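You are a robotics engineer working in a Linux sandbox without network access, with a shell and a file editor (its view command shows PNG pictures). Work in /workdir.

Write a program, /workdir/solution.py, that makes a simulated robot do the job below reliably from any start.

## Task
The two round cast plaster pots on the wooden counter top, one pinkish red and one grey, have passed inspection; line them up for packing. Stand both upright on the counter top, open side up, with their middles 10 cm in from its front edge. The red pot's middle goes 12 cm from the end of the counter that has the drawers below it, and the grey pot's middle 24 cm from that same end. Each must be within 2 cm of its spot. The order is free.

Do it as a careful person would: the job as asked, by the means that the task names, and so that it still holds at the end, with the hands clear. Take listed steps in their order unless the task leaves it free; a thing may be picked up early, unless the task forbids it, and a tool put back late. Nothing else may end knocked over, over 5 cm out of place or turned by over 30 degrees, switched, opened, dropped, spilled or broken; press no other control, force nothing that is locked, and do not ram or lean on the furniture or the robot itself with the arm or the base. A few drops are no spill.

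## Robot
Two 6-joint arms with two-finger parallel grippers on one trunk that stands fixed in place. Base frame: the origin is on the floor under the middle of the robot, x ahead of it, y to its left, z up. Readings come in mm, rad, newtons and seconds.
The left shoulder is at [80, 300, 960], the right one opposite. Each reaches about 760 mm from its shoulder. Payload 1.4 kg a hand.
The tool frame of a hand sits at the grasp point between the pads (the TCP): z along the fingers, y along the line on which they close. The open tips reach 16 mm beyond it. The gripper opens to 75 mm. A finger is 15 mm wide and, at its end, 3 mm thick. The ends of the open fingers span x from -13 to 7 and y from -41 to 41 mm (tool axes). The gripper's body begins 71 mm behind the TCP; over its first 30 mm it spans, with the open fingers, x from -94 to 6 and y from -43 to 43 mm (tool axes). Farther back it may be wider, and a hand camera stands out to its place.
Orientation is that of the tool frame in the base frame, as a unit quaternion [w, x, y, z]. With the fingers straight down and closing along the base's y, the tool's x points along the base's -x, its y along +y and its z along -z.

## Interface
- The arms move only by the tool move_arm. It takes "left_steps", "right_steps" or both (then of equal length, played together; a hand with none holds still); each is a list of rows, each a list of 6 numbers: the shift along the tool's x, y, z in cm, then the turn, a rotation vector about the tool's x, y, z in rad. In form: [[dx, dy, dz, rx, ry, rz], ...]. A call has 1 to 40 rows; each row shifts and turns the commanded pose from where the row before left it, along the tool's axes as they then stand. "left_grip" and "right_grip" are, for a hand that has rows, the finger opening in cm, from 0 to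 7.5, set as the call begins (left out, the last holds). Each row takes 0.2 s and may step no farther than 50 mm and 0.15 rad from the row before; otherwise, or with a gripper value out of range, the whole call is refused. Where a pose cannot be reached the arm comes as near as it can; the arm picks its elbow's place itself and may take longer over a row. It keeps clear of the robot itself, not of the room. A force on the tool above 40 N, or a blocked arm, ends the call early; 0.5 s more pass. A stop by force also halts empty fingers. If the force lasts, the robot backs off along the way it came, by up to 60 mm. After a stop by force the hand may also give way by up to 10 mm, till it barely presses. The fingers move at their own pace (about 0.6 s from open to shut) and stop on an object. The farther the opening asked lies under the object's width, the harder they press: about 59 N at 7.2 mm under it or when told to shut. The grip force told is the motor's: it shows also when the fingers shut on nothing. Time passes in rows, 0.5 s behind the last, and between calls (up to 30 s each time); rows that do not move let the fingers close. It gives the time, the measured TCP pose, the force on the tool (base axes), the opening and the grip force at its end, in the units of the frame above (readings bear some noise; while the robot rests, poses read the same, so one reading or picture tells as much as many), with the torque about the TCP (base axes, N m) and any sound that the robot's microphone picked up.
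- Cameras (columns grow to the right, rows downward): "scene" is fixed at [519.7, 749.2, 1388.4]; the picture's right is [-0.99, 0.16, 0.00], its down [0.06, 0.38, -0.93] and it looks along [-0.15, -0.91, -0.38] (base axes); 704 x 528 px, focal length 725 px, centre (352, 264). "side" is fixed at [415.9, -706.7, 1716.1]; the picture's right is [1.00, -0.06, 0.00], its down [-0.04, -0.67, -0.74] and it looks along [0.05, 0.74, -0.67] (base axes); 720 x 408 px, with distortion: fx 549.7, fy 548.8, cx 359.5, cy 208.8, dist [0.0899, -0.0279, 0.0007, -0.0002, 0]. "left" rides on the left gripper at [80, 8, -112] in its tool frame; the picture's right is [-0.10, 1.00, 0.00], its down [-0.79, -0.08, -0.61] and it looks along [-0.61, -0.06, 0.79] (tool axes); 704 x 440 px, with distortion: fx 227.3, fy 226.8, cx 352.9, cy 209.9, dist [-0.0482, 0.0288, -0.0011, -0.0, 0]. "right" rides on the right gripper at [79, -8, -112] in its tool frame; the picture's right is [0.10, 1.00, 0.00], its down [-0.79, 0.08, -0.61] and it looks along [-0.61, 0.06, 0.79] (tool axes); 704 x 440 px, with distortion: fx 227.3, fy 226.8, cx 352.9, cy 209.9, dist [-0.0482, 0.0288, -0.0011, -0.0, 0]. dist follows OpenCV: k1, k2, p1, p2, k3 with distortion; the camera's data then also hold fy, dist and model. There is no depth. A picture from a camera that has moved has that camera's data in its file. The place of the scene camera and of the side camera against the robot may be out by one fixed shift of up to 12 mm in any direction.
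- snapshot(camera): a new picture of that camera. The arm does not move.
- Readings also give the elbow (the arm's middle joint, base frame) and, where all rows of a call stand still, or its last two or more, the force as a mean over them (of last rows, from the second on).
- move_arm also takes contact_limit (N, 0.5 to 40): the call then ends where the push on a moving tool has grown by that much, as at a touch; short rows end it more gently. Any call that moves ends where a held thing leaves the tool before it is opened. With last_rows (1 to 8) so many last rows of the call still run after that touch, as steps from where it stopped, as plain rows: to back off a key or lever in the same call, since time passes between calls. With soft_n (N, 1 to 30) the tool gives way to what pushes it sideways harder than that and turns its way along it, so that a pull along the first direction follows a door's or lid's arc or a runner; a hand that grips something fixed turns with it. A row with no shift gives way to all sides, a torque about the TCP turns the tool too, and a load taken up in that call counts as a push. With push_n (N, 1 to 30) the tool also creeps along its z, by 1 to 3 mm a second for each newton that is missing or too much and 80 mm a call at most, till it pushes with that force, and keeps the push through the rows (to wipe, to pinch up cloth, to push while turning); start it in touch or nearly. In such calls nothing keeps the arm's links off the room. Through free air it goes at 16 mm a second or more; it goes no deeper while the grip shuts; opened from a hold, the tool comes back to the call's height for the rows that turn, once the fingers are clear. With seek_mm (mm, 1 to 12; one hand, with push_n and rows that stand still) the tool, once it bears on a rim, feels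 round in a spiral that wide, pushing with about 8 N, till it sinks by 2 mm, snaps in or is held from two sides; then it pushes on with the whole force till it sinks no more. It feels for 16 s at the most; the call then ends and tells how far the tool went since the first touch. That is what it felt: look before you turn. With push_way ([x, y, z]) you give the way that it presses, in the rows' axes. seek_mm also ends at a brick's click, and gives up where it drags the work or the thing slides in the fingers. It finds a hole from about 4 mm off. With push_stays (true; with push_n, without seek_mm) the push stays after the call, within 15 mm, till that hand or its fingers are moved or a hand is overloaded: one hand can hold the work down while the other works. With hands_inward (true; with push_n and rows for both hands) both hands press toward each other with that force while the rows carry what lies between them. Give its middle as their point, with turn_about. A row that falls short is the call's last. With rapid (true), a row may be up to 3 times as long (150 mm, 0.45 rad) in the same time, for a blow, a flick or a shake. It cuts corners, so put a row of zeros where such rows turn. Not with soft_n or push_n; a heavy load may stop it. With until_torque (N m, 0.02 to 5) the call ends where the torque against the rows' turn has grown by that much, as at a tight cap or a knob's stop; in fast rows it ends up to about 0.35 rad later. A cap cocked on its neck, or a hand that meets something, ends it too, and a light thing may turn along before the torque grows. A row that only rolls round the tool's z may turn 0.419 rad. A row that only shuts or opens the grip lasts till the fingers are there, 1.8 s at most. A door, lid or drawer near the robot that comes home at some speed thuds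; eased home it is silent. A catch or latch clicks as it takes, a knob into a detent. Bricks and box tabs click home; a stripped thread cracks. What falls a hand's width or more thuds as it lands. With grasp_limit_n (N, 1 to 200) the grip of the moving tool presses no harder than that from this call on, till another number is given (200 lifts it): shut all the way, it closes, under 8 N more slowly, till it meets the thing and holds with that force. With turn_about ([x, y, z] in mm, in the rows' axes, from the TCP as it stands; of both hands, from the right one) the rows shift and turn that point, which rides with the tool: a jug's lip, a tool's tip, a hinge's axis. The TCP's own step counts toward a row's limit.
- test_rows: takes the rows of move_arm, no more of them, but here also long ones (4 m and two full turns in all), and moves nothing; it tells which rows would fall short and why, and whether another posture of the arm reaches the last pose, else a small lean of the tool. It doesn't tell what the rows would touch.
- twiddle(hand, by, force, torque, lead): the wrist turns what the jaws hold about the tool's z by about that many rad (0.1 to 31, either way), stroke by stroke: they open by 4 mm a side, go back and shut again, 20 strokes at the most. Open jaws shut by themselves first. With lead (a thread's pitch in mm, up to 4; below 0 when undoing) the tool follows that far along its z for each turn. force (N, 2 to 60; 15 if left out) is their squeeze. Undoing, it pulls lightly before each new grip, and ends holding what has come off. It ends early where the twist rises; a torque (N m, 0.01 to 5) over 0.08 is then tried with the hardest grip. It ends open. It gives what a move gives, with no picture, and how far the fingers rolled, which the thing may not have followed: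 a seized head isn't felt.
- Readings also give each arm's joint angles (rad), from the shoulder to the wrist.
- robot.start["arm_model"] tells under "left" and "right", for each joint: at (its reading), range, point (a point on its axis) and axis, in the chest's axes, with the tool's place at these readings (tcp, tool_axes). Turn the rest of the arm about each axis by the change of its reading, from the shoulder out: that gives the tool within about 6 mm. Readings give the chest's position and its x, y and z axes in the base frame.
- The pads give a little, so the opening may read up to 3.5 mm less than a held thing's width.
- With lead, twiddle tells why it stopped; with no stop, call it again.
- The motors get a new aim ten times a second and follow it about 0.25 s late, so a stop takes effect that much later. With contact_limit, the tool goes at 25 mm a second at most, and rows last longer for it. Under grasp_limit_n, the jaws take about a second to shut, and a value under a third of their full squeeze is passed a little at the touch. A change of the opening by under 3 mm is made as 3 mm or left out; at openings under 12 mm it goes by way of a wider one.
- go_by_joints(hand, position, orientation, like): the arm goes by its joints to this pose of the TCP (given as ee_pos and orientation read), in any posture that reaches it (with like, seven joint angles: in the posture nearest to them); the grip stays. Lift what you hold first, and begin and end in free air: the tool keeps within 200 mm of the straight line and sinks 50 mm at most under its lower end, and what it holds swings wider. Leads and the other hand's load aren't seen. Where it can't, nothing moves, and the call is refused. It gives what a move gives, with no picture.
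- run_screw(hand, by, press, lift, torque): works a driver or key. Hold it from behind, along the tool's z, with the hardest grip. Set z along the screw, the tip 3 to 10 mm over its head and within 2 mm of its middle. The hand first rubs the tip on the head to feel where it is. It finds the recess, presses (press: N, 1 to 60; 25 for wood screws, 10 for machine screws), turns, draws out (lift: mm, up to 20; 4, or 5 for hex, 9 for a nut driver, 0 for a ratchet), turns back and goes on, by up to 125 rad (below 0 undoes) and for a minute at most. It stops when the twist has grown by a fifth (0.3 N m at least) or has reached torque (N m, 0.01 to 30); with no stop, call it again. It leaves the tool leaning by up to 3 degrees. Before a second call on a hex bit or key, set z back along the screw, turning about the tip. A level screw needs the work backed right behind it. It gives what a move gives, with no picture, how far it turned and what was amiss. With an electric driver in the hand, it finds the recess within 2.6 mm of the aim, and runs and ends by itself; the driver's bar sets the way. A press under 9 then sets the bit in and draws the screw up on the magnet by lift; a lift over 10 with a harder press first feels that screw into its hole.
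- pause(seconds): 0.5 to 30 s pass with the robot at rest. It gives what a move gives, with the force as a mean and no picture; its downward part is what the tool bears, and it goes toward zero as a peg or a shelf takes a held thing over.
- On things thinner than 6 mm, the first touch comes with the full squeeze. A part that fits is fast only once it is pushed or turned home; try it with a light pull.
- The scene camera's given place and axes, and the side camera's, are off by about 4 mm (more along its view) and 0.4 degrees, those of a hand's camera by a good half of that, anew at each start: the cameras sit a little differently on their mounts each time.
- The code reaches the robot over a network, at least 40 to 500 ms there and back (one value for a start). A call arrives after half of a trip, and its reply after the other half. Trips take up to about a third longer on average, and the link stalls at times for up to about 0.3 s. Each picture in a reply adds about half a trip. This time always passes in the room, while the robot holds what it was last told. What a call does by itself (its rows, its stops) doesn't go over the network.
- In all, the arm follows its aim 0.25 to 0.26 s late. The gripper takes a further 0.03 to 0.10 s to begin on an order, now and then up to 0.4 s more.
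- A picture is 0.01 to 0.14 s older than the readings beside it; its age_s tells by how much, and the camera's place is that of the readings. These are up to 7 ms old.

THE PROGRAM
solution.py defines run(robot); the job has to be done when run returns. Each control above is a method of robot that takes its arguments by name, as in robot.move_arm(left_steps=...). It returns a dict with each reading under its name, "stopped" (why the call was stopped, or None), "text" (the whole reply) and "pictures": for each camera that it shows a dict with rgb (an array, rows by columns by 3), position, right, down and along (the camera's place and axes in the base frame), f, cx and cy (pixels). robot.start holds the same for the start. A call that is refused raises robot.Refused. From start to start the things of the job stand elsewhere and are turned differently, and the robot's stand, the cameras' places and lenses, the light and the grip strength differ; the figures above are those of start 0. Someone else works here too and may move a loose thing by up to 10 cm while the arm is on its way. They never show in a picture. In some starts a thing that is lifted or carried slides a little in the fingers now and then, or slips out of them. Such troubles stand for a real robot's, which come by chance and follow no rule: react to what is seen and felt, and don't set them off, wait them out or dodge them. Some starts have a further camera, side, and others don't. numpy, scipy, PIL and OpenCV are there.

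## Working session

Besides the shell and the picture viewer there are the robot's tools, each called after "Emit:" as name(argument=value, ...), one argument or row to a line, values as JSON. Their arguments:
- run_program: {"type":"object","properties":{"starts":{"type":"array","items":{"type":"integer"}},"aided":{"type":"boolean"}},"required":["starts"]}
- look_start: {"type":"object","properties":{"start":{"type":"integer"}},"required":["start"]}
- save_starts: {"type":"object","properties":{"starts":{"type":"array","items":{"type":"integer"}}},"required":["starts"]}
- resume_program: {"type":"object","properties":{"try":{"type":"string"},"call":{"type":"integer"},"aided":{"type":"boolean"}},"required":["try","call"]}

Start 0 reads:
clock: 0.0
left_ee_pos: [306.3, 302.2, 1033.3]
left_orientation: [0.003, 0.001, 1.0, 0.004]
left_ft_force: [0.0, 0.4, 0.6]
left_torque: [-0.01, 0.01, 0.01]
left_grip_width: 75.0
left_finger_force: 0.0
left_joint angles: [-0.003, 0.084, 0.0, 1.525, 1.527, 1.578, -0.005]
left_elbow: [102.0, 300.1, 1222.9]
right_ee_pos: [237.1, -462.1, 1034.4]
right_orientation: [0.001, 0.003, 1.0, -0.002]
right_ft_force: [0.0, 0.4, -0.8]
right_torque: [0.01, 0.02, 0.03]
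right_grip_width: 75.0
right_finger_force: 0.0
right_joint angles: [-0.632, 0.024, 0.0, 1.585, 1.529, 1.573, -0.628]
right_elbow: [81.2, -315.9, 1224.0]
chest position: [0.1, -0.0, 960.0]
chest axes: [[1.0, 0.0, 0.0], [0.0, 1.0, 0.0], [0.0, 0.0, 1.0]]
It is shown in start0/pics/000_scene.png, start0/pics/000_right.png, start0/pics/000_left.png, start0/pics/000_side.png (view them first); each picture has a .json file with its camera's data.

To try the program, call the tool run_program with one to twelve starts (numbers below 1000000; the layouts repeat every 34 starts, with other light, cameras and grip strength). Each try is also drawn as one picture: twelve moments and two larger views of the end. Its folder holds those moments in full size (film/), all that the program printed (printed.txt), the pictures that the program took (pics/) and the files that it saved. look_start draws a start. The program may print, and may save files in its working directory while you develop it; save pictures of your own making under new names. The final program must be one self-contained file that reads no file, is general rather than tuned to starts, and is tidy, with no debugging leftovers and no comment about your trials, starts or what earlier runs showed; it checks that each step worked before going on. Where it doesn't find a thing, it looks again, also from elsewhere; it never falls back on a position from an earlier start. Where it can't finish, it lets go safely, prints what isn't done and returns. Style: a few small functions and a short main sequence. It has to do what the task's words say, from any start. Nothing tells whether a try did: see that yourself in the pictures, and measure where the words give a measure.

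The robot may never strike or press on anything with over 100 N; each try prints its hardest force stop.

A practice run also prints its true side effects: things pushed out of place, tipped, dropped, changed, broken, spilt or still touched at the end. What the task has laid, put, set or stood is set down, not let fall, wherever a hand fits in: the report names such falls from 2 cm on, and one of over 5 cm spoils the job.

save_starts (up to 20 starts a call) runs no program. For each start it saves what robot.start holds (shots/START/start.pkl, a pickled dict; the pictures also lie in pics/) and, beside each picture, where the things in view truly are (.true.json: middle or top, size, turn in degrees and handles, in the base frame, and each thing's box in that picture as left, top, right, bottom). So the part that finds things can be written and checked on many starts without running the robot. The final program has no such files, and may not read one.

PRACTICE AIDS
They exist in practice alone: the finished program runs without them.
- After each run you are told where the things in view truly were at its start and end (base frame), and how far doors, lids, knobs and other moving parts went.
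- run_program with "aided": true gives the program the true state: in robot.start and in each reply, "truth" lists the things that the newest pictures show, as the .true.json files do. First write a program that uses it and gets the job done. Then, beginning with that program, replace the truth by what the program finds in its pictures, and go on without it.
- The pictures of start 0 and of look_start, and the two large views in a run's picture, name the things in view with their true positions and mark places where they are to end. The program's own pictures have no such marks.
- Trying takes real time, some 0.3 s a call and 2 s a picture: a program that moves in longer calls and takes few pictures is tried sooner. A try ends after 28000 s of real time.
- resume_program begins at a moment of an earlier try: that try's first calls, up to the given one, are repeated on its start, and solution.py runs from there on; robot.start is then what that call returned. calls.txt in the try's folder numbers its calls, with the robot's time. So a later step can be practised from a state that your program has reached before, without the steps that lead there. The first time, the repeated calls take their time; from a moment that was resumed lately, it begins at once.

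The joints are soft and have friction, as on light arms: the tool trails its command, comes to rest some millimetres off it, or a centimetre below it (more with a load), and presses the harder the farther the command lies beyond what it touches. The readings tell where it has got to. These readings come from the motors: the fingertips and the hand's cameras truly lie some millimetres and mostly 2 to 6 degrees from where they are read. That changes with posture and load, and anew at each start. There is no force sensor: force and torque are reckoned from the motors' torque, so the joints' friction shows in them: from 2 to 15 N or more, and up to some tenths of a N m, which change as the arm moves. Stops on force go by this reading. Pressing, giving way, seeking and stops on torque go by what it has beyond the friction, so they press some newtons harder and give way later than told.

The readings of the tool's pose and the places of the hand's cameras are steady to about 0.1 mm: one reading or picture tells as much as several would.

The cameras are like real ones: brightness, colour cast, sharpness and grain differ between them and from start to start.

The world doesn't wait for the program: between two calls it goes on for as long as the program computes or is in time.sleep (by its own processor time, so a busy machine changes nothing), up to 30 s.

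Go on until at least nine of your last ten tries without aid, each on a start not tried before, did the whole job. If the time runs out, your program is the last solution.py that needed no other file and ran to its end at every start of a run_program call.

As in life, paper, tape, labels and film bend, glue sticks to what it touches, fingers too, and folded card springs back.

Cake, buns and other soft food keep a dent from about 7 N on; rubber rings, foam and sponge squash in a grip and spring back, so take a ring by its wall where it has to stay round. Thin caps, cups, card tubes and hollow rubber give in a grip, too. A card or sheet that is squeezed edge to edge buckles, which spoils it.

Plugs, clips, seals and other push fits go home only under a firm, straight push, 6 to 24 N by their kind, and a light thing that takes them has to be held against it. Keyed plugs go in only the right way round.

```bash
cd /workdir; ls -laR . | head -50; cat start0/pics/*.json; nproc; python3 -c "import cv2, scipy, numpy; print(cv2.__version__, scipy.__version__, numpy.__version__)"
```

```text
.:
total 16
drwxr-xr-x  4 agent agent 4096 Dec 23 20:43 .
drwxr-xr-x 22 root  root  4096 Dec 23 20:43 ..
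drwxr-xr-x  2 agent agent 4096 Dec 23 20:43 pics
drwxr-xr-x  3 agent agent 4096 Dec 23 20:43 start0

./pics:
total 8
drwxr-xr-x 2 agent agent 4096 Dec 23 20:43 .
drwxr-xr-x 4 agent agent 4096 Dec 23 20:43 ..

./start0:
total 12
drwxr-xr-x 3 agent agent 4096 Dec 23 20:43 .
drwxr-xr-x 4 agent agent 4096 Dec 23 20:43 ..
drwxr-xr-x 2 agent agent 4096 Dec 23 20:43 pics

./start0/pics:
total 1832
drwxr-xr-x 2 agent agent   4096 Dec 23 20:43 .
drwxr-xr-x 3 agent agent   4096 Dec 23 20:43 ..
-rw-r--r-- 1 agent agent    273 Jan  1  1970 000_left.json
-rw-r--r-- 1 agent agent 402815 Jan  1  1970 000_left.png
-rw-r--r-- 1 agent agent    275 Jan  1  1970 000_right.json
-rw-r--r-- 1 agent agent 401688 Jan  1  1970 000_right.png
-rw-r--r-- 1 agent agent    194 Jan  1  1970 000_scene.json
-rw-r--r-- 1 agent agent 578735 Jan  1  1970 000_scene.png
-rw-r--r-- 1 agent agent    276 Jan  1  1970 000_side.json
-rw-r--r-- 1 agent agent 456361 Jan  1  1970 000_side.png
{"position": [226.0, 310.1, 1144.0], "right": [0.0988, 0.9951, 0.0067], "down": [0.7846, -0.082, 0.6145], "along": [0.6121, -0.0554, -0.7889], "f": 227.3, "cx": 352.9, "cy": 209.9, "fy": 226.8, "dist": [-0.0482, 0.0288, -0.0011, -0.0, 0], "model": "radial", "age_s": 0.035}{"position": [158.1, -469.3, 1146.5], "right": [-0.0931, 0.9957, -0.0044], "down": [0.7867, 0.0762, 0.6126], "along": [0.6103, 0.0535, -0.7903], "f": 227.3, "cx": 352.9, "cy": 209.9, "fy": 226.8, "dist": [-0.0482, 0.0288, -0.0011, -0.0, 0], "model": "radial", "age_s": 0.043}{"position": [519.7, 749.2, 1388.4], "right": [-0.9875, 0.1579, 0.0], "down": [0.06, 0.3751, -0.9251], "along": [-0.1461, -0.9134, -0.3798], "f": 725.3, "cx": 352.0, "cy": 264.0, "age_s": 0.016}{"position": [415.9, -706.7, 1716.1], "right": [0.9982, -0.0607, 0.0], "down": [-0.0407, -0.6682,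 -0.7428], "along": [0.0451, 0.7415, -0.6695], "f": 549.7, "cx": 359.5, "cy": 208.8, "fy": 548.8, "dist": [0.0899, -0.0279, 0.0007, -0.0002, 0], "model": "radial", "age_s": 0.028}2
4.12.0 1.16.1 2.3.5
```

View /workdir/start0/pics/000_scene.png

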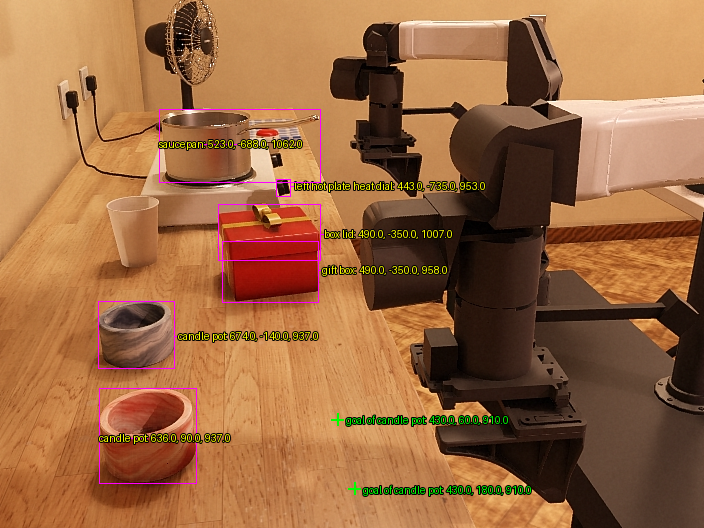

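View /workdir/start0/pics/000_right.png

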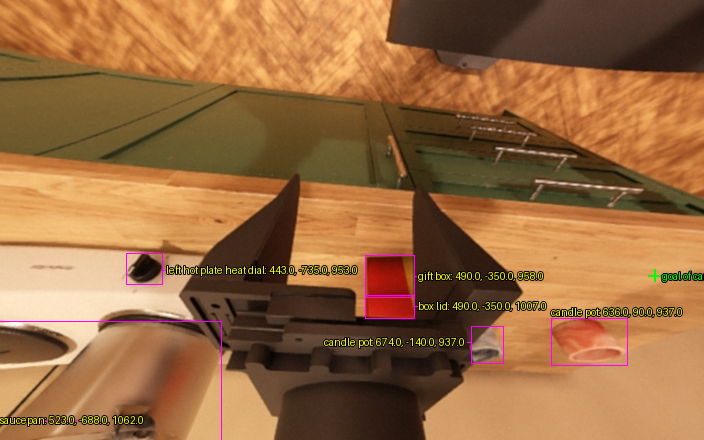

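View /workdir/start0/pics/000_left.png

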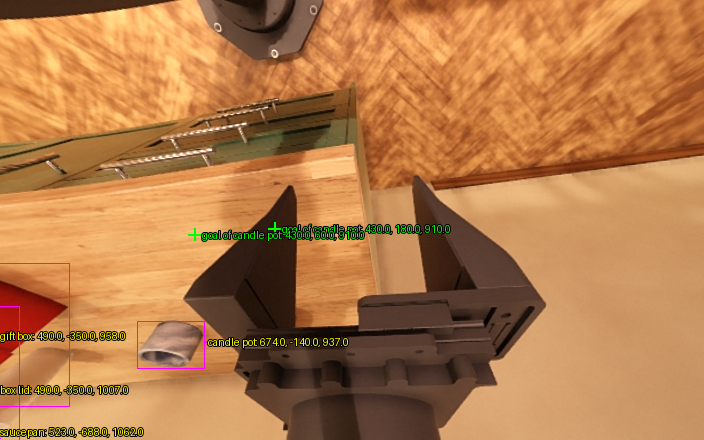

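View /workdir/start0/pics/000_side.png

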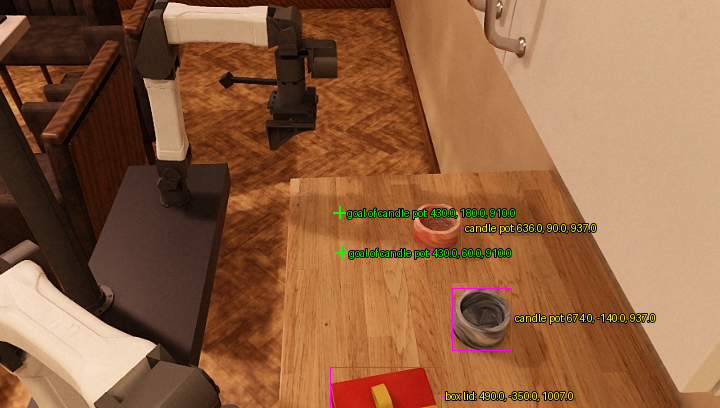

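Emit:
save_starts(
  starts=[0,1,2,3,4,5,6,7,8,9,10,11,12,13,14,15,16,17,18,19],
)

```text
shots/0: start.pkl, pics/000_scene.true.json, pics/000_right.true.json, pics/000_left.true.json, pics/000_side.true.json
shots/1: start.pkl, pics/000_scene.true.json, pics/000_right.true.json, pics/000_left.true.json, pics/000_side.true.json
shots/2: start.pkl, pics/000_scene.true.json, pics/000_right.true.json, pics/000_left.true.json, pics/000_side.true.json
shots/3: start.pkl, pics/000_scene.true.json, pics/000_right.true.json, pics/000_left.true.json, pics/000_side.true.json
shots/4: start.pkl, pics/000_scene.true.json, pics/000_right.true.json, pics/000_left.true.json, pics/000_side.true.json
shots/5: start.pkl, pics/000_scene.true.json, pics/000_right.true.json, pics/000_left.true.json, pics/000_side.true.json
shots/6: start.pkl, pics/000_scene.true.json, pics/000_right.true.json, pics/000_left.true.json, pics/000_side.true.json
shots/7: start.pkl, pics/000_scene.true.json, pics/000_right.true.json, pics/000_left.true.json, pics/000_side.true.json
shots/8: start.pkl, pics/000_scene.true.json, pics/000_right.true.json, pics/000_left.true.json, pics/000_side.true.json
shots/9: start.pkl, pics/000_scene.true.json, pics/000_right.true.json, pics/000_left.true.json, pics/000_side.true.json
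shots/10: start.pkl, pics/000_scene.true.json, pics/000_right.true.json, pics/000_left.true.json, pics/000_side.true.json
shots/11: start.pkl, pics/000_scene.true.json, pics/000_right.true.json, pics/000_left.true.json, pics/000_side.true.json
shots/12: start.pkl, pics/000_scene.true.json, pics/000_right.true.json, pics/000_left.true.json, pics/000_side.true.json
shots/13: start.pkl, pics/000_scene.true.json, pics/000_right.true.json, pics/000_left.true.json, pics/000_side.true.json
shots/14: start.pkl, pics/000_scene.true.json, pics/000_right.true.json, pics/000_left.true.json, pics/000_side.true.json
shots/15: start.pkl, pics/000_scene.true.json, pics/000_right.true.json, pics/000_left.true.json, pics/000_side.true.json
shots/16: start.pkl, pics/000_scene.true.json, pics/000_right.true.json, pics/000_left.true.json, pics/000_side.true.json
shots/17: start.pkl, pics/000_scene.true.json, pics/000_right.true.json, pics/000_left.true.json, pics/000_side.true.json
shots/18: start.pkl, pics/000_scene.true.json, pics/000_right.true.json, pics/000_left.true.json, pics/000_side.true.json
shots/19: start.pkl, pics/000_scene.true.json, pics/000_right.true.json, pics/000_left.true.json, pics/000_side.true.json
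```

```bash
cd /workdir; ls shots/0 shots/0/pics; cat shots/0/pics/000_scene.true.json; echo; cat shots/1/pics/000_scene.true.json; echo; python3 -c "
import pickle
s=pickle.load(open('shots/0/start.pkl','rb'))
for k,v in s.items():
    if k!='pictures': print(k, ':', v)
for k,v in s['pictures'].items():
    print(k,{a:(b if a!='rgb' else b.shape) for a,b in v.items()})
"
```

```text
shots/0:
pics
start.pkl

shots/0/pics:
000_left.json
000_left.png
000_left.true.json
000_right.json
000_right.png
000_right.true.json
000_scene.json
000_scene.png
000_scene.true.json
000_side.json
000_side.png
000_side.true.json
{"time_s": 0.0, "things": [{"name": "candle pot", "centre": [636.0, 90.0, 937.0], "size": [92.0, 92.0, 54.0], "yaw": 27.0, "tilt": 0, "foot_top_z": [910.0, 964.0], "box": [99, 388, 196, 483]}, {"name": "candle pot", "centre": [674.0, -140.0, 937.0], "size": [92.0, 92.0, 54.0], "yaw": 6.0, "tilt": 0, "foot_top_z": [910.0, 964.0], "box": [98, 301, 174, 368]}, {"name": "box lid", "centre": [490.0, -350.0, 1007.0], "size": [139.0, 139.0, 52.0], "yaw": -82.0, "tilt": 0, "foot_top_z": [981.0, 1033.0], "box": [218, 204, 320, 260]}, {"name": "gift box", "centre": [490.0, -350.0, 958.0], "size": [131.0, 131.0, 97.0], "yaw": -82.0, "tilt": 0, "foot_top_z": [910.0, 1007.0], "box": [222, 241, 318, 302]}, {"name": "left hot plate heat dial", "centre": [443.0, -735.0, 953.0], "handles": [[445.0, -735.0, 953.0]], "moves": "turns", "axis": [-0.98, 0.0, 0.18], "pivot": [454.0, -735.0, 951.0], "now": 210.0, "shut_open": [210.0, 0.0], "box": [276, 179, 290, 196]}, {"name": "saucepan", "centre": [523.0, -688.0, 1062.0], "size": [345.0, 180.0, 133.0], "yaw": 145.0, "tilt": 0, "foot_top_z": [995.0, 1128.0], "handles": [[433.0, -625.0, 1111.0]], "box": [159, 109, 320, 182]}]}
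{"time_s": 0.0, "things": [{"name": "candle pot", "centre": [601.0, 75.0, 937.0], "size": [92.0, 92.0, 54.0], "yaw": -176.0, "tilt": 0, "foot_top_z": [910.0, 964.0], "box": [467, 337, 537, 400]}, {"name": "candle pot", "centre": [446.0, -35.0, 937.0], "size": [92.0, 92.0, 54.0], "yaw": -52.0, "tilt": 0, "foot_top_z": [910.0, 964.0], "box": [337, 355, 410, 424]}, {"name": "box lid", "centre": [490.0, -350.0, 1007.0], "size": [139.0, 139.0, 52.0], "yaw": -82.0, "tilt": 0, "foot_top_z": [981.0, 1033.0], "box": [241, 425, 429, 528]}, {"name": "gift box", "centre": [490.0, -350.0, 958.0], "size": [131.0, 131.0, 97.0], "yaw": -82.0, "tilt": 0, "foot_top_z": [910.0, 1007.0]}, {"name": "left hot plate heat dial", "centre": [443.0, -735.0, 953.0], "handles": [[445.0, -735.0, 953.0]], "moves": "turns", "axis": [-0.98, 0.0, 0.18], "pivot": [454.0, -735.0, 951.0], "now": 210.0, "shut_open": [210.0, 0.0]}, {"name": "saucepan", "centre": [523.0, -688.0, 1062.0], "size": [345.0, 180.0, 133.0], "yaw": 145.0, "tilt": 0, "foot_top_z": [995.0, 1128.0], "handles": [[433.0, -625.0, 1111.0]], "box": [0, 466, 78, 528]}]}
stopped : None
text : clock: 0.0
left_ee_pos: [306.3, 302.2, 1033.3]
left_orientation: [0.003, 0.001, 1.0, 0.004]
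left_ft_force: [0.0, 0.4, 0.6]
left_torque: [-0.01, 0.01, 0.01]
left_grip_width: 75.0
left_finger_force: 0.0
left_joint angles: [-0.003, 0.084, 0.0, 1.525, 1.527, 1.578, -0.005]
left_elbow: [102.0, 300.1, 1222.9]
right_ee_pos: [237.1, -462.1, 1034.4]
right_orientation: [0.001, 0.003, 1.0, -0.002]
right_ft_force: [0.0, 0.4, -0.8]
right_torque: [0.01, 0.02, 0.03]
right_grip_width: 75.0
right_finger_force: 0.0
right_joint angles: [-0.632, 0.024, 0.0, 1.585, 1.529, 1.573, -0.628]
right_elbow: [81.2, -315.9, 1224.0]
chest position: [0.1, -0.0, 960.0]
chest axes: [[1.0, 0.0, 0.0], [0.0, 1.0, 0.0], [0.0, 0.0, 1.0]]
clock : 0.0
left_ee_pos : [306.3, 302.2, 1033.3]
left_orientation : [0.003, 0.001, 1.0, 0.004]
left_ft_force : [0.0, 0.4, 0.6]
left_torque : [-0.01, 0.01, 0.01]
left_grip_width : 75.0
left_finger_force : 0.0
left_joint angles : [-0.003, 0.084, 0.0, 1.525, 1.527, 1.578, -0.005]
left_elbow : [102.0, 300.1, 1222.9]
right_ee_pos : [237.1, -462.1, 1034.4]
right_orientation : [0.001, 0.003, 1.0, -0.002]
right_ft_force : [0.0, 0.4, -0.8]
right_torque : [0.01, 0.02, 0.03]
right_grip_width : 75.0
right_finger_force : 0.0
right_joint angles : [-0.632, 0.024, 0.0, 1.585, 1.529, 1.573, -0.628]
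right_elbow : [81.2, -315.9, 1224.0]
chest position : [0.1, -0.0, 960.0]
chest axes : [[1.0, 0.0, 0.0], [0.0, 1.0, 0.0], [0.0, 0.0, 1.0]]
arm_model : {'left': {'at': [-0.00332, 0.08395, 0.0, 1.52507, 1.52804, 1.57778, -0.00489], 'range': [[-2.58309, 3.01942], [-1.53589, 2.05949], [0.0, 0.0], [0.03491, 3.05433], [-1.53589, 1.53589], [0.03491, 3.10669], [-2.05949, 2.05949]], 'point': [[60.0, 300.0, -40.9], [80.0, 300.0, 0.0], [80.0, 300.0, 0.0], [102.1, 300.1, 263.1], [349.3, 300.9, 313.7], [389.1, 301.1, 239.9], [349.8, 301.2, 204.4]], 'axis': [[0.0, 0.0, -1.0], [-0.0034, 1.0, 0.0], [0.0, 0.0, 0.0], [-0.0034, 1.0, 0.0], [-0.0034, 1.0, 0.0], [1.0, 0.0034, 0.0046], [-0.0046, -0.007, 1.0]], 'slides': [False, False, False, False, False, False, False], 'tcp': [306.4, 302.2, 73.2], 'tool_axes': [[-1.0, 0.0015, -0.0045], [0.0014, 1.0, 0.007], [0.0046, 0.007, -1.0]]}, 'right': {'at': [-0.63216, 0.02391, 0.0, 1.58458, 1.52961, 1.57272, -0.62745], 'range': [[-2.58309, 3.01942], [-1.53589, 2.05949], [0.0, 0.0], [0.03491, 3.05433], [-1.53589, 1.53589], [0.03491, 3.10669], [-2.05949, 2.05949]], 'point': [[60.0, -300.0, -40.9], [76.1, -311.8, 0.0], [76.1, -311.8, 0.0], [81.2, -315.5, 263.9], [280.6, -461.5, 314.7], [312.6, -485.0, 240.8], [280.8, -461.8, 205.4]], 'axis': [[0.0, 0.0, 1.0], [0.5909, 0.8068, 0.0], [0.0, 0.0, 0.0], [0.5909, 0.8068, 0.0], [0.5909, 0.8068, 0.0], [-0.8068, 0.5909, -0.0035], [0.0017, -0.0036, -1.0]], 'slides': [False, False, False, False, False, False, False], 'tcp': [237.0, -462.1, 74.3], 'tool_axes': [[-1.0, 0.0046, -0.0017], [0.0046, 1.0, -0.0036], [0.0017, -0.0036, -1.0]]}}
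scene {'position': array([ 519.7,  749.2, 1388.4]), 'right': array([-0.9875,  0.1579,  0.    ]), 'down': array([ 0.06  ,  0.3751, -0.9251]), 'along': array([-0.1461, -0.9134, -0.3798]), 'f': 725.3, 'cx': 352.0, 'cy': 264.0, 'age_s': 0.016, 'rgb': (528, 704, 3)}
right {'position': array([ 158.1, -469.3, 1146.5]), 'right': array([-0.0931,  0.9957, -0.0044]), 'down': array([0.7867, 0.0762, 0.6126]), 'along': array([ 0.6103,  0.0535, -0.7903]), 'f': 227.3, 'cx': 352.9, 'cy': 209.9, 'fy': 226.8, 'dist': array([-0.0482,  0.0288, -0.0011, -0.    ,  0.    ]), 'model': 'radial', 'age_s': 0.043, 'rgb': (440, 704, 3)}
left {'position': array([ 226. ,  310.1, 1144. ]), 'right': array([0.0988, 0.9951, 0.0067]), 'down': array([ 0.7846, -0.082 ,  0.6145]), 'along': array([ 0.6121, -0.0554, -0.7889]), 'f': 227.3, 'cx': 352.9, 'cy': 209.9, 'fy': 226.8, 'dist': array([-0.0482,  0.0288, -0.0011, -0.    ,  0.    ]), 'model': 'radial', 'age_s': 0.035, 'rgb': (440, 704, 3)}
side {'position': array([ 415.9, -706.7, 1716.1]), 'right': array([ 0.9982, -0.0607,  0.    ]), 'down': array([-0.0407, -0.6682, -0.7428]), 'along': array([ 0.0451,  0.7415, -0.6695]), 'f': 549.7, 'cx': 359.5, 'cy': 208.8, 'fy': 548.8, 'dist': array([ 0.0899, -0.0279,  0.0007, -0.0002,  0.    ]), 'model': 'radial', 'age_s': 0.028, 'rgb': (408, 720, 3)}
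```

Emit:
save_starts(
  starts=[20,21,22,23,24,25,26,27,28,29,30,31,32,33],
)

```text
shots/20: start.pkl, pics/000_scene.true.json, pics/000_right.true.json, pics/000_left.true.json, pics/000_side.true.json
shots/21: start.pkl, pics/000_scene.true.json, pics/000_right.true.json, pics/000_left.true.json, pics/000_side.true.json
shots/22: start.pkl, pics/000_scene.true.json, pics/000_right.true.json, pics/000_left.true.json, pics/000_side.true.json
shots/23: start.pkl, pics/000_scene.true.json, pics/000_right.true.json, pics/000_left.true.json, pics/000_side.true.json
shots/24: start.pkl, pics/000_scene.true.json, pics/000_right.true.json, pics/000_left.true.json, pics/000_side.true.json
shots/25: start.pkl, pics/000_scene.true.json, pics/000_right.true.json, pics/000_left.true.json, pics/000_side.true.json
shots/26: start.pkl, pics/000_scene.true.json, pics/000_right.true.json, pics/000_left.true.json, pics/000_side.true.json
shots/27: start.pkl, pics/000_scene.true.json, pics/000_right.true.json, pics/000_left.true.json, pics/000_side.true.json
shots/28: start.pkl, pics/000_scene.true.json, pics/000_right.true.json, pics/000_left.true.json, pics/000_side.true.json
shots/29: start.pkl, pics/000_scene.true.json, pics/000_right.true.json, pics/000_left.true.json, pics/000_side.true.json
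shots/30: start.pkl, pics/000_scene.true.json, pics/000_right.true.json, pics/000_left.true.json, pics/000_side.true.json
shots/31: start.pkl, pics/000_scene.true.json, pics/000_right.true.json, pics/000_left.true.json, pics/000_side.true.json
shots/32: start.pkl, pics/000_scene.true.json, pics/000_right.true.json, pics/000_left.true.json, pics/000_side.true.json
shots/33: start.pkl, pics/000_scene.true.json, pics/000_right.true.json, pics/000_left.true.json, pics/000_side.true.json
```

```bash
cd /workdir; cat > summ.py <<'E'
import pickle, json, glob, numpy as np
np.set_printoptions(suppress=True, precision=2, linewidth=200)
for i in range(34):
    s=pickle.load(open(f'shots/{i}/start.pkl','rb'))
    t=json.load(open(f'shots/{i}/pics/000_scene.true.json'))['things']
    print(i, 'L',s['left_ee_pos'],'R',s['right_ee_pos'],'chest',s['chest position'], 'cams',list(s['pictures']), s['pictures']['scene']['position'], s['pictures']['scene']['rgb'].shape)
    print('    ', [(x['name'],x['centre'],x.get('size'),x.get('tilt')) for x in t if 'pot' in x['name'] or 'gift' in x['name']], [x['name'] for x in t if not('pot' in x['name'] or 'gift' in x['name'])])
E
python3 summ.py
```

```text
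0 L [306.3, 302.2, 1033.3] R [237.1, -462.1, 1034.4] chest [0.1, -0.0, 960.0] cams ['scene', 'right', 'left', 'side'] [ 519.7  749.2 1388.4] (528, 704, 3)
     [('candle pot', [636.0, 90.0, 937.0], [92.0, 92.0, 54.0], 0), ('candle pot', [674.0, -140.0, 937.0], [92.0, 92.0, 54.0], 0), ('gift box', [490.0, -350.0, 958.0], [131.0, 131.0, 97.0], 0)] ['box lid', 'left hot plate heat dial', 'saucepan']
1 L [305.5, 298.0, 1033.2] R [238.0, -461.6, 1034.0] chest [-0.2, 0.1, 960.0] cams ['scene', 'right', 'left', 'side'] [ 632.9 -882.8 1328.9] (528, 704, 3)
     [('candle pot', [601.0, 75.0, 937.0], [92.0, 92.0, 54.0], 0), ('candle pot', [446.0, -35.0, 937.0], [92.0, 92.0, 54.0], 0), ('gift box', [490.0, -350.0, 958.0], [131.0, 131.0, 97.0], 0)] ['box lid', 'left hot plate heat dial', 'saucepan']
2 L [306.0, 301.0, 886.2] R [307.3, -300.0, 884.4] chest [-0.1, 0.1, 960.1] cams ['scene', 'right', 'left', 'side'] [  313.1 -1107.3  1438.1] (528, 704, 3)
     [('candle pot', [663.0, -118.0, 937.0], [92.0, 92.0, 54.0], 0), ('candle pot', [485.0, -172.0, 937.0], [92.0, 92.0, 54.0], 0), ('gift box', [540.0, -350.0, 958.0], [131.0, 131.0, 97.0], 0)] ['box lid', 'top stock counter drawer']
3 L [306.3, 302.0, 885.3] R [308.4, -300.5, 885.0] chest [-0.0, -0.0, 960.0] cams ['scene', 'right', 'left', 'side'] [ 535.9  794.9 1382.5] (528, 704, 3)
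     [('candle pot', [750.0, -127.0, 937.0], [92.0, 92.0, 54.0], 0), ('candle pot', [547.0, -116.0, 937.0], [92.0, 92.0, 54.0], 0), ('gift box', [540.0, -400.0, 958.0], [131.0, 131.0, 97.0], 0)] ['box lid', 'top stock counter drawer']
4 L [305.3, 298.8, 1033.3] R [236.8, -462.6, 1034.8] chest [0.0, -0.1, 960.0] cams ['scene', 'right', 'left', 'side'] [ 611.1 -918.8 1303.7] (528, 704, 3)
     [('candle pot', [653.0, -5.0, 937.0], [92.0, 92.0, 54.0], 0), ('candle pot', [463.0, -83.0, 937.0], [92.0, 92.0, 54.0], 0), ('gift box', [490.0, -350.0, 958.0], [131.0, 131.0, 97.0], 0)] ['box lid', 'left hot plate heat dial', 'saucepan']
5 L [305.3, 299.3, 884.9] R [306.9, -302.9, 884.8] chest [-0.1, 0.0, 960.0] cams ['scene', 'right', 'left', 'side'] [ 325.2 -791.5 1305.4] (528, 704, 3)
     [('candle pot', [709.0, 49.0, 937.0], [92.0, 92.0, 54.0], 0), ('candle pot', [525.0, -114.0, 937.0], [92.0, 92.0, 54.0], 0), ('gift box', [540.0, -350.0, 958.0], [131.0, 131.0, 97.0], 0)] ['box lid', 'top stock counter drawer']
6 L [397.5, 299.9, 886.4] R [396.5, -300.0, 885.3] chest [0.1, 0.1, 959.8] cams ['scene', 'right', 'left', 'side'] [ 953.2 -643.4 1388.6] (528, 704, 3)
     [('candle pot', [735.0, 70.0, 937.0], [92.0, 92.0, 54.0], 0), ('candle pot', [555.0, -112.0, 937.0], [92.0, 92.0, 54.0], 0), ('gift box', [640.0, -350.0, 958.0], [131.0, 131.0, 97.0], 0)] ['box lid', 'top stock counter drawer']
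7 L [308.5, 297.8, 885.1] R [307.3, -302.8, 884.7] chest [-0.1, -0.1, 960.0] cams ['scene', 'right', 'left', 'side'] [ 610.4  786.4 1270.6] (528, 704, 3)
     [('candle pot', [659.0, 11.0, 937.0], [92.0, 92.0, 54.0], 0), ('candle pot', [574.0, -214.0, 937.0], [92.0, 92.0, 54.0], 0), ('gift box', [540.0, -400.0, 958.0], [131.0, 131.0, 97.0], 0)] ['box lid', 'top stock counter drawer']
8 L [398.4, 301.3, 885.7] R [303.0, -302.2, 884.7] chest [-0.1, -0.0, 959.8] cams ['scene', 'right', 'left', 'side'] [ 683.   747.6 1355.5] (528, 704, 3)
     [('candle pot', [641.0, -47.0, 937.0], [92.0, 92.0, 54.0], 0), ('candle pot', [501.0, -180.0, 937.0], [92.0, 92.0, 54.0], 0), ('gift box', [540.0, -450.0, 958.0], [131.0, 131.0, 97.0], 0)] ['box lid', 'top stock counter drawer', 'second stock counter drawer']
9 L [304.9, 298.9, 886.4] R [306.0, -299.1, 883.8] chest [0.1, 0.0, 959.7] cams ['scene', 'right', 'left', 'side'] [ 861.5  669.4 1345. ] (528, 704, 3)
     [('candle pot', [662.0, 55.0, 937.0], [92.0, 92.0, 54.0], 0), ('candle pot', [467.0, -106.0, 937.0], [92.0, 92.0, 54.0], 0), ('gift box', [540.0, -300.0, 958.0], [131.0, 131.0, 97.0], 0)] ['box lid', 'left hot plate heat dial', 'top stock counter drawer']
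10 L [317.3, 302.5, 1033.4] R [238.3, -462.0, 1034.3] chest [0.2, -0.2, 959.9] cams ['scene', 'right', 'left', 'side'] [ 593.2  794.6 1281.4] (528, 704, 3)
     [('candle pot', [739.0, 115.0, 937.0], [92.0, 92.0, 54.0], 0), ('candle pot', [432.0, -124.0, 937.0], [92.0, 92.0, 54.0], 0), ('gift box', [490.0, -300.0, 958.0], [131.0, 131.0, 97.0], 0)] ['box lid', 'left hot plate heat dial', 'saucepan']
11 L [305.7, 299.5, 1033.0] R [237.0, -463.3, 1034.4] chest [0.0, 0.1, 960.1] cams ['scene', 'right', 'left', 'side'] [ 483.2  786.7 1248.2] (528, 704, 3)
     [('candle pot', [675.0, -52.0, 937.0], [92.0, 92.0, 54.0], 0), ('candle pot', [634.0, -231.0, 937.0], [92.0, 92.0, 54.0], 0), ('gift box', [490.0, -350.0, 958.0], [131.0, 131.0, 97.0], 0)] ['box lid', 'left hot plate heat dial', 'saucepan']
12 L [305.9, 301.9, 1033.0] R [237.9, -461.1, 1034.0] chest [0.0, -0.0, 960.0] cams ['scene', 'right', 'left', 'side'] [ 697.4 1045.2 1552.4] (528, 704, 3)
     [('candle pot', [693.0, -53.0, 937.0], [92.0, 92.0, 54.0], 0), ('candle pot', [508.0, -33.0, 937.0], [92.0, 92.0, 54.0], 0), ('gift box', [490.0, -300.0, 958.0], [131.0, 131.0, 97.0], 0)] ['box lid', 'left hot plate heat dial', 'saucepan']
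13 L [306.1, 300.5, 885.7] R [307.9, -299.4, 884.7] chest [0.1, -0.2, 960.3] cams ['scene', 'right', 'left', 'side'] [ 838.1  688.3 1398.2] (528, 704, 3)
     [('candle pot', [578.0, 54.0, 937.0], [92.0, 92.0, 54.0], 0), ('candle pot', [702.0, -161.0, 937.0], [92.0, 92.0, 54.0], 0), ('gift box', [540.0, -350.0, 958.0], [131.0, 131.0, 97.0], 0)] ['box lid', 'top stock counter drawer']
14 L [303.3, 297.8, 890.1] R [305.5, -299.7, 884.1] chest [-0.2, 0.1, 960.2] cams ['scene', 'right', 'left', 'side'] [ 707.6 1061.1 1489.5] (528, 704, 3)
     [('candle pot', [641.0, -47.0, 937.0], [92.0, 92.0, 54.0], 0), ('candle pot', [467.0, -109.0, 937.0], [92.0, 92.0, 54.0], 0), ('gift box', [540.0, -400.0, 958.0], [131.0, 131.0, 97.0], 0)] ['box lid', 'top stock counter drawer']
15 L [306.2, 300.1, 1033.7] R [235.7, -461.9, 1034.4] chest [0.0, 0.0, 959.9] cams ['scene', 'right', 'left', 'side'] [ 760.3 -839.3 1381.9] (528, 704, 3)
     [('candle pot', [602.0, 115.0, 937.0], [92.0, 92.0, 54.0], 0), ('candle pot', [457.0, -76.0, 937.0], [92.0, 92.0, 54.0], 0), ('gift box', [490.0, -300.0, 958.0], [131.0, 131.0, 97.0], 0)] ['box lid', 'left hot plate heat dial', 'saucepan']
16 L [306.0, 301.9, 1033.1] R [237.5, -463.1, 1034.8] chest [-0.1, 0.0, 959.9] cams ['scene', 'right', 'left', 'side'] [ 729.   682.3 1430. ] (528, 704, 3)
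     [('candle pot', [665.0, -107.0, 937.0], [92.0, 92.0, 54.0], 0), ('candle pot', [516.0, -246.0, 937.0], [92.0, 92.0, 54.0], 0), ('gift box', [490.0, -400.0, 958.0], [131.0, 131.0, 97.0], 0)] ['box lid', 'left hot plate heat dial']
17 L [305.4, 300.4, 885.3] R [306.4, -297.9, 884.7] chest [-0.0, 0.0, 959.9] cams ['scene', 'right', 'left', 'side'] [ 726.2 -721.6 1390.6] (528, 704, 3)
     [('candle pot', [643.0, 43.0, 937.0], [92.0, 92.0, 54.0], 0), ('candle pot', [662.0, -179.0, 937.0], [92.0, 92.0, 54.0], 0), ('gift box', [540.0, -350.0, 958.0], [131.0, 131.0, 97.0], 0)] ['box lid', 'top stock counter drawer']
18 L [305.3, 299.4, 884.1] R [308.7, -302.3, 885.2] chest [-0.1, -0.0, 959.9] cams ['scene', 'right', 'left', 'side'] [ 764.4  791.7 1235.5] (528, 704, 3)
     [('candle pot', [735.0, -115.0, 937.0], [92.0, 92.0, 54.0], 0), ('candle pot', [610.0, -109.0, 937.0], [92.0, 92.0, 54.0], 0), ('gift box', [540.0, -350.0, 958.0], [131.0, 131.0, 97.0], 0)] ['box lid', 'top stock counter drawer']
19 L [307.0, 297.7, 885.8] R [308.7, -298.1, 884.8] chest [-0.1, -0.0, 960.2] cams ['scene', 'right', 'left', 'side'] [ 592.2  804.3 1255.2] (528, 704, 3)
     [('candle pot', [692.0, 8.0, 937.0], [92.0, 92.0, 54.0], 0), ('candle pot', [625.0, -171.0, 937.0], [92.0, 92.0, 54.0], 0), ('gift box', [540.0, -350.0, 958.0], [131.0, 131.0, 97.0], 0)] ['box lid', 'top stock counter drawer']
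20 L [307.3, 298.0, 884.7] R [305.9, -301.8, 884.5] chest [0.1, 0.1, 959.9] cams ['scene', 'right', 'left', 'side'] [  859.  -1045.3  1491.5] (528, 704, 3)
     [('candle pot', [676.0, 19.0, 937.0], [92.0, 92.0, 54.0], 0), ('candle pot', [686.0, -226.0, 937.0], [92.0, 92.0, 54.0], 0), ('gift box', [540.0, -350.0, 958.0], [131.0, 131.0, 97.0], 0)] ['box lid', 'top stock counter drawer']
21 L [306.2, 299.8, 1032.9] R [236.2, -462.7, 1033.7] chest [0.0, -0.1, 960.0] cams ['scene', 'right', 'left', 'side'] [ 712.2 -863.3 1360.2] (528, 704, 3)
     [('candle pot', [579.0, 111.0, 937.0], [92.0, 92.0, 54.0], 0), ('candle pot', [615.0, -126.0, 937.0], [92.0, 92.0, 54.0], 0), ('gift box', [490.0, -350.0, 958.0], [131.0, 131.0, 97.0], 0)] ['box lid', 'left hot plate heat dial', 'saucepan']
22 L [306.3, 299.8, 1033.2] R [236.8, -462.3, 1034.0] chest [-0.0, -0.2, 960.1] cams ['scene', 'right', 'left', 'side'] [ 723.7 -895.1 1220.6] (528, 704, 3)
     [('candle pot', [548.0, 11.0, 937.0], [92.0, 92.0, 54.0], 0), ('candle pot', [611.0, -199.0, 937.0], [92.0, 92.0, 54.0], 0), ('gift box', [490.0, -350.0, 958.0], [131.0, 131.0, 97.0], 0)] ['box lid', 'left hot plate heat dial', 'saucepan']
23 L [305.3, 298.1, 1033.2] R [234.5, -460.4, 1034.3] chest [0.0, -0.1, 960.1] cams ['scene', 'right', 'left', 'side'] [ 633.4 -885.4 1400.6] (528, 704, 3)
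     [('candle pot', [585.0, -24.0, 937.0], [92.0, 92.0, 54.0], 0), ('candle pot', [623.0, -212.0, 937.0], [92.0, 92.0, 54.0], 0), ('gift box', [490.0, -400.0, 958.0], [131.0, 131.0, 97.0], 0)] ['box lid', 'left hot plate heat dial']
24 L [305.0, 300.3, 1033.2] R [236.0, -459.3, 1033.6] chest [-0.1, -0.1, 960.0] cams ['scene', 'right', 'left', 'side'] [ 803.9  688.9 1347.3] (528, 704, 3)
     [('candle pot', [664.0, -47.0, 937.0], [92.0, 92.0, 54.0], 0), ('candle pot', [516.0, -6.0, 937.0], [92.0, 92.0, 54.0], 0), ('gift box', [490.0, -300.0, 958.0], [131.0, 131.0, 97.0], 0)] ['box lid', 'left hot plate heat dial', 'saucepan']
25 L [307.2, 300.2, 884.5] R [302.9, -302.5, 884.5] chest [-0.2, -0.1, 960.1] cams ['scene', 'right', 'left', 'side'] [ 729.3 -744.1 1278. ] (528, 704, 3)
     [('candle pot', [581.0, -12.0, 937.0], [92.0, 92.0, 54.0], 0), ('candle pot', [602.0, -169.0, 937.0], [92.0, 92.0, 54.0], 0), ('gift box', [540.0, -350.0, 958.0], [131.0, 131.0, 97.0], 0)] ['box lid', 'top stock counter drawer']
26 L [305.3, 299.9, 1033.2] R [237.8, -464.2, 1035.0] chest [-0.0, -0.3, 960.1] cams ['scene', 'right', 'left', 'side'] [ 640.9 -848.1 1444.6] (528, 704, 3)
     [('candle pot', [610.0, -13.0, 937.0], [92.0, 92.0, 54.0], 0), ('candle pot', [646.0, -209.0, 937.0], [92.0, 92.0, 54.0], 0), ('gift box', [490.0, -350.0, 958.0], [131.0, 131.0, 97.0], 0)] ['box lid', 'left hot plate heat dial', 'saucepan']
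27 L [302.6, 302.0, 890.6] R [305.4, -300.1, 884.4] chest [0.0, -0.2, 960.0] cams ['scene', 'right', 'left', 'side'] [ 352.5  740.6 1395.8] (528, 704, 3)
     [('candle pot', [569.0, -6.0, 937.0], [92.0, 92.0, 54.0], 0), ('candle pot', [510.0, -127.0, 937.0], [92.0, 92.0, 54.0], 0), ('gift box', [540.0, -400.0, 958.0], [131.0, 131.0, 97.0], 0)] ['box lid', 'top stock counter drawer']
28 L [306.0, 301.3, 1033.2] R [238.4, -461.2, 1034.0] chest [0.0, -0.1, 959.9] cams ['scene', 'right', 'left', 'side'] [ 755.6  715.3 1243.4] (528, 704, 3)
     [('candle pot', [640.0, -106.0, 937.0], [92.0, 92.0, 54.0], 0), ('candle pot', [433.0, -162.0, 937.0], [92.0, 92.0, 54.0], 0), ('gift box', [490.0, -350.0, 958.0], [131.0, 131.0, 97.0], 0)] ['box lid', 'left hot plate heat dial', 'saucepan']
29 L [306.6, 297.6, 885.0] R [306.6, -299.3, 884.1] chest [0.1, 0.2, 960.1] cams ['scene', 'right', 'left', 'side'] [ 606.3  800.5 1209.4] (528, 704, 3)
     [('candle pot', [650.0, 72.0, 937.0], [92.0, 92.0, 54.0], 0), ('candle pot', [528.0, 16.0, 937.0], [92.0, 92.0, 54.0], 0), ('gift box', [540.0, -300.0, 958.0], [131.0, 131.0, 97.0], 0)] ['box lid', 'left hot plate heat dial', 'top stock counter drawer']
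30 L [307.6, 297.9, 885.5] R [306.7, -300.3, 884.4] chest [0.1, -0.0, 960.2] cams ['scene', 'right', 'left', 'side'] [ 808.8  749.8 1264.3] (528, 704, 3)
     [('candle pot', [575.0, 10.0, 937.0], [92.0, 92.0, 54.0], 0), ('candle pot', [715.0, -101.0, 937.0], [92.0, 92.0, 54.0], 0), ('gift box', [540.0, -350.0, 958.0], [131.0, 131.0, 97.0], 0)] ['box lid', 'top stock counter drawer']
31 L [305.8, 300.3, 888.5] R [307.0, -297.5, 884.8] chest [0.0, -0.1, 959.9] cams ['scene', 'right', 'left', 'side'] [ 695.9  772.3 1202.9] (528, 704, 3)
     [('candle pot', [658.0, -97.0, 937.0], [92.0, 92.0, 54.0], 0), ('candle pot', [442.0, -149.0, 937.0], [92.0, 92.0, 54.0], 0), ('gift box', [540.0, -350.0, 958.0], [131.0, 131.0, 97.0], 0)] ['box lid', 'top stock counter drawer']
32 L [398.6, 300.0, 885.9] R [307.0, -302.4, 884.7] chest [0.1, 0.0, 960.1] cams ['scene', 'right', 'left', 'side'] [ 608.6 -788.4 1257.7] (528, 704, 3)
     [('candle pot', [618.0, 0.0, 937.0], [92.0, 92.0, 54.0], 0), ('candle pot', [555.0, -141.0, 937.0], [92.0, 92.0, 54.0], 0), ('gift box', [540.0, -450.0, 958.0], [131.0, 131.0, 97.0], 0)] ['box lid', 'top stock counter drawer', 'second stock counter drawer']
33 L [306.9, 299.6, 884.9] R [306.4, -301.0, 884.5] chest [-0.0, 0.0, 960.0] cams ['scene', 'right', 'left', 'side'] [ 818.9 -698.2 1378.4] (528, 704, 3)
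     [('candle pot', [687.0, -6.0, 937.0], [92.0, 92.0, 54.0], 0), ('candle pot', [654.0, -174.0, 937.0], [92.0, 92.0, 54.0], 0), ('gift box', [540.0, -350.0, 958.0], [131.0, 131.0, 97.0], 0)] ['box lid', 'top stock counter drawer']
```

```bash
cd /workdir; mkdir -p m; cat > mont.py <<'E'
import cv2, numpy as np, sys
def mont(files, out, cols, w, labels=None):
    ims=[]
    for k,f in enumerate(files):
        im=cv2.imread(f) if isinstance(f,str) else f
        h=int(im.shape[0]*w/im.shape[1])
        im=cv2.resize(im,(w,h),interpolation=cv2.INTER_AREA)
        cv2.putText(im,str(labels[k] if labels else k),(5,20),0,0.7,(0,255,0),2)
        ims.append(im)
    H=max(i.shape[0] for i in ims)
    ims=[np.pad(i,((0,H-i.shape[0]),(0,0),(0,0))) for i in ims]
    while len(ims)%cols: ims.append(np.zeros_like(ims[0]))
    cv2.imwrite(out,np.vstack([np.hstack(ims[i:i+cols]) for i in range(0,len(ims),cols)]))
if __name__=='__main__':
    for cam in ['scene','side','left','right']:
        for n,r in enumerate([range(0,12),range(12,24),range(24,34)]):
            mont([f'shots/{i}/pics/000_{cam}.png' for i in r],f'm/{cam}{n}.png',4,480,list(r))
E
python3 mont.py
```

```text
(no output)
```

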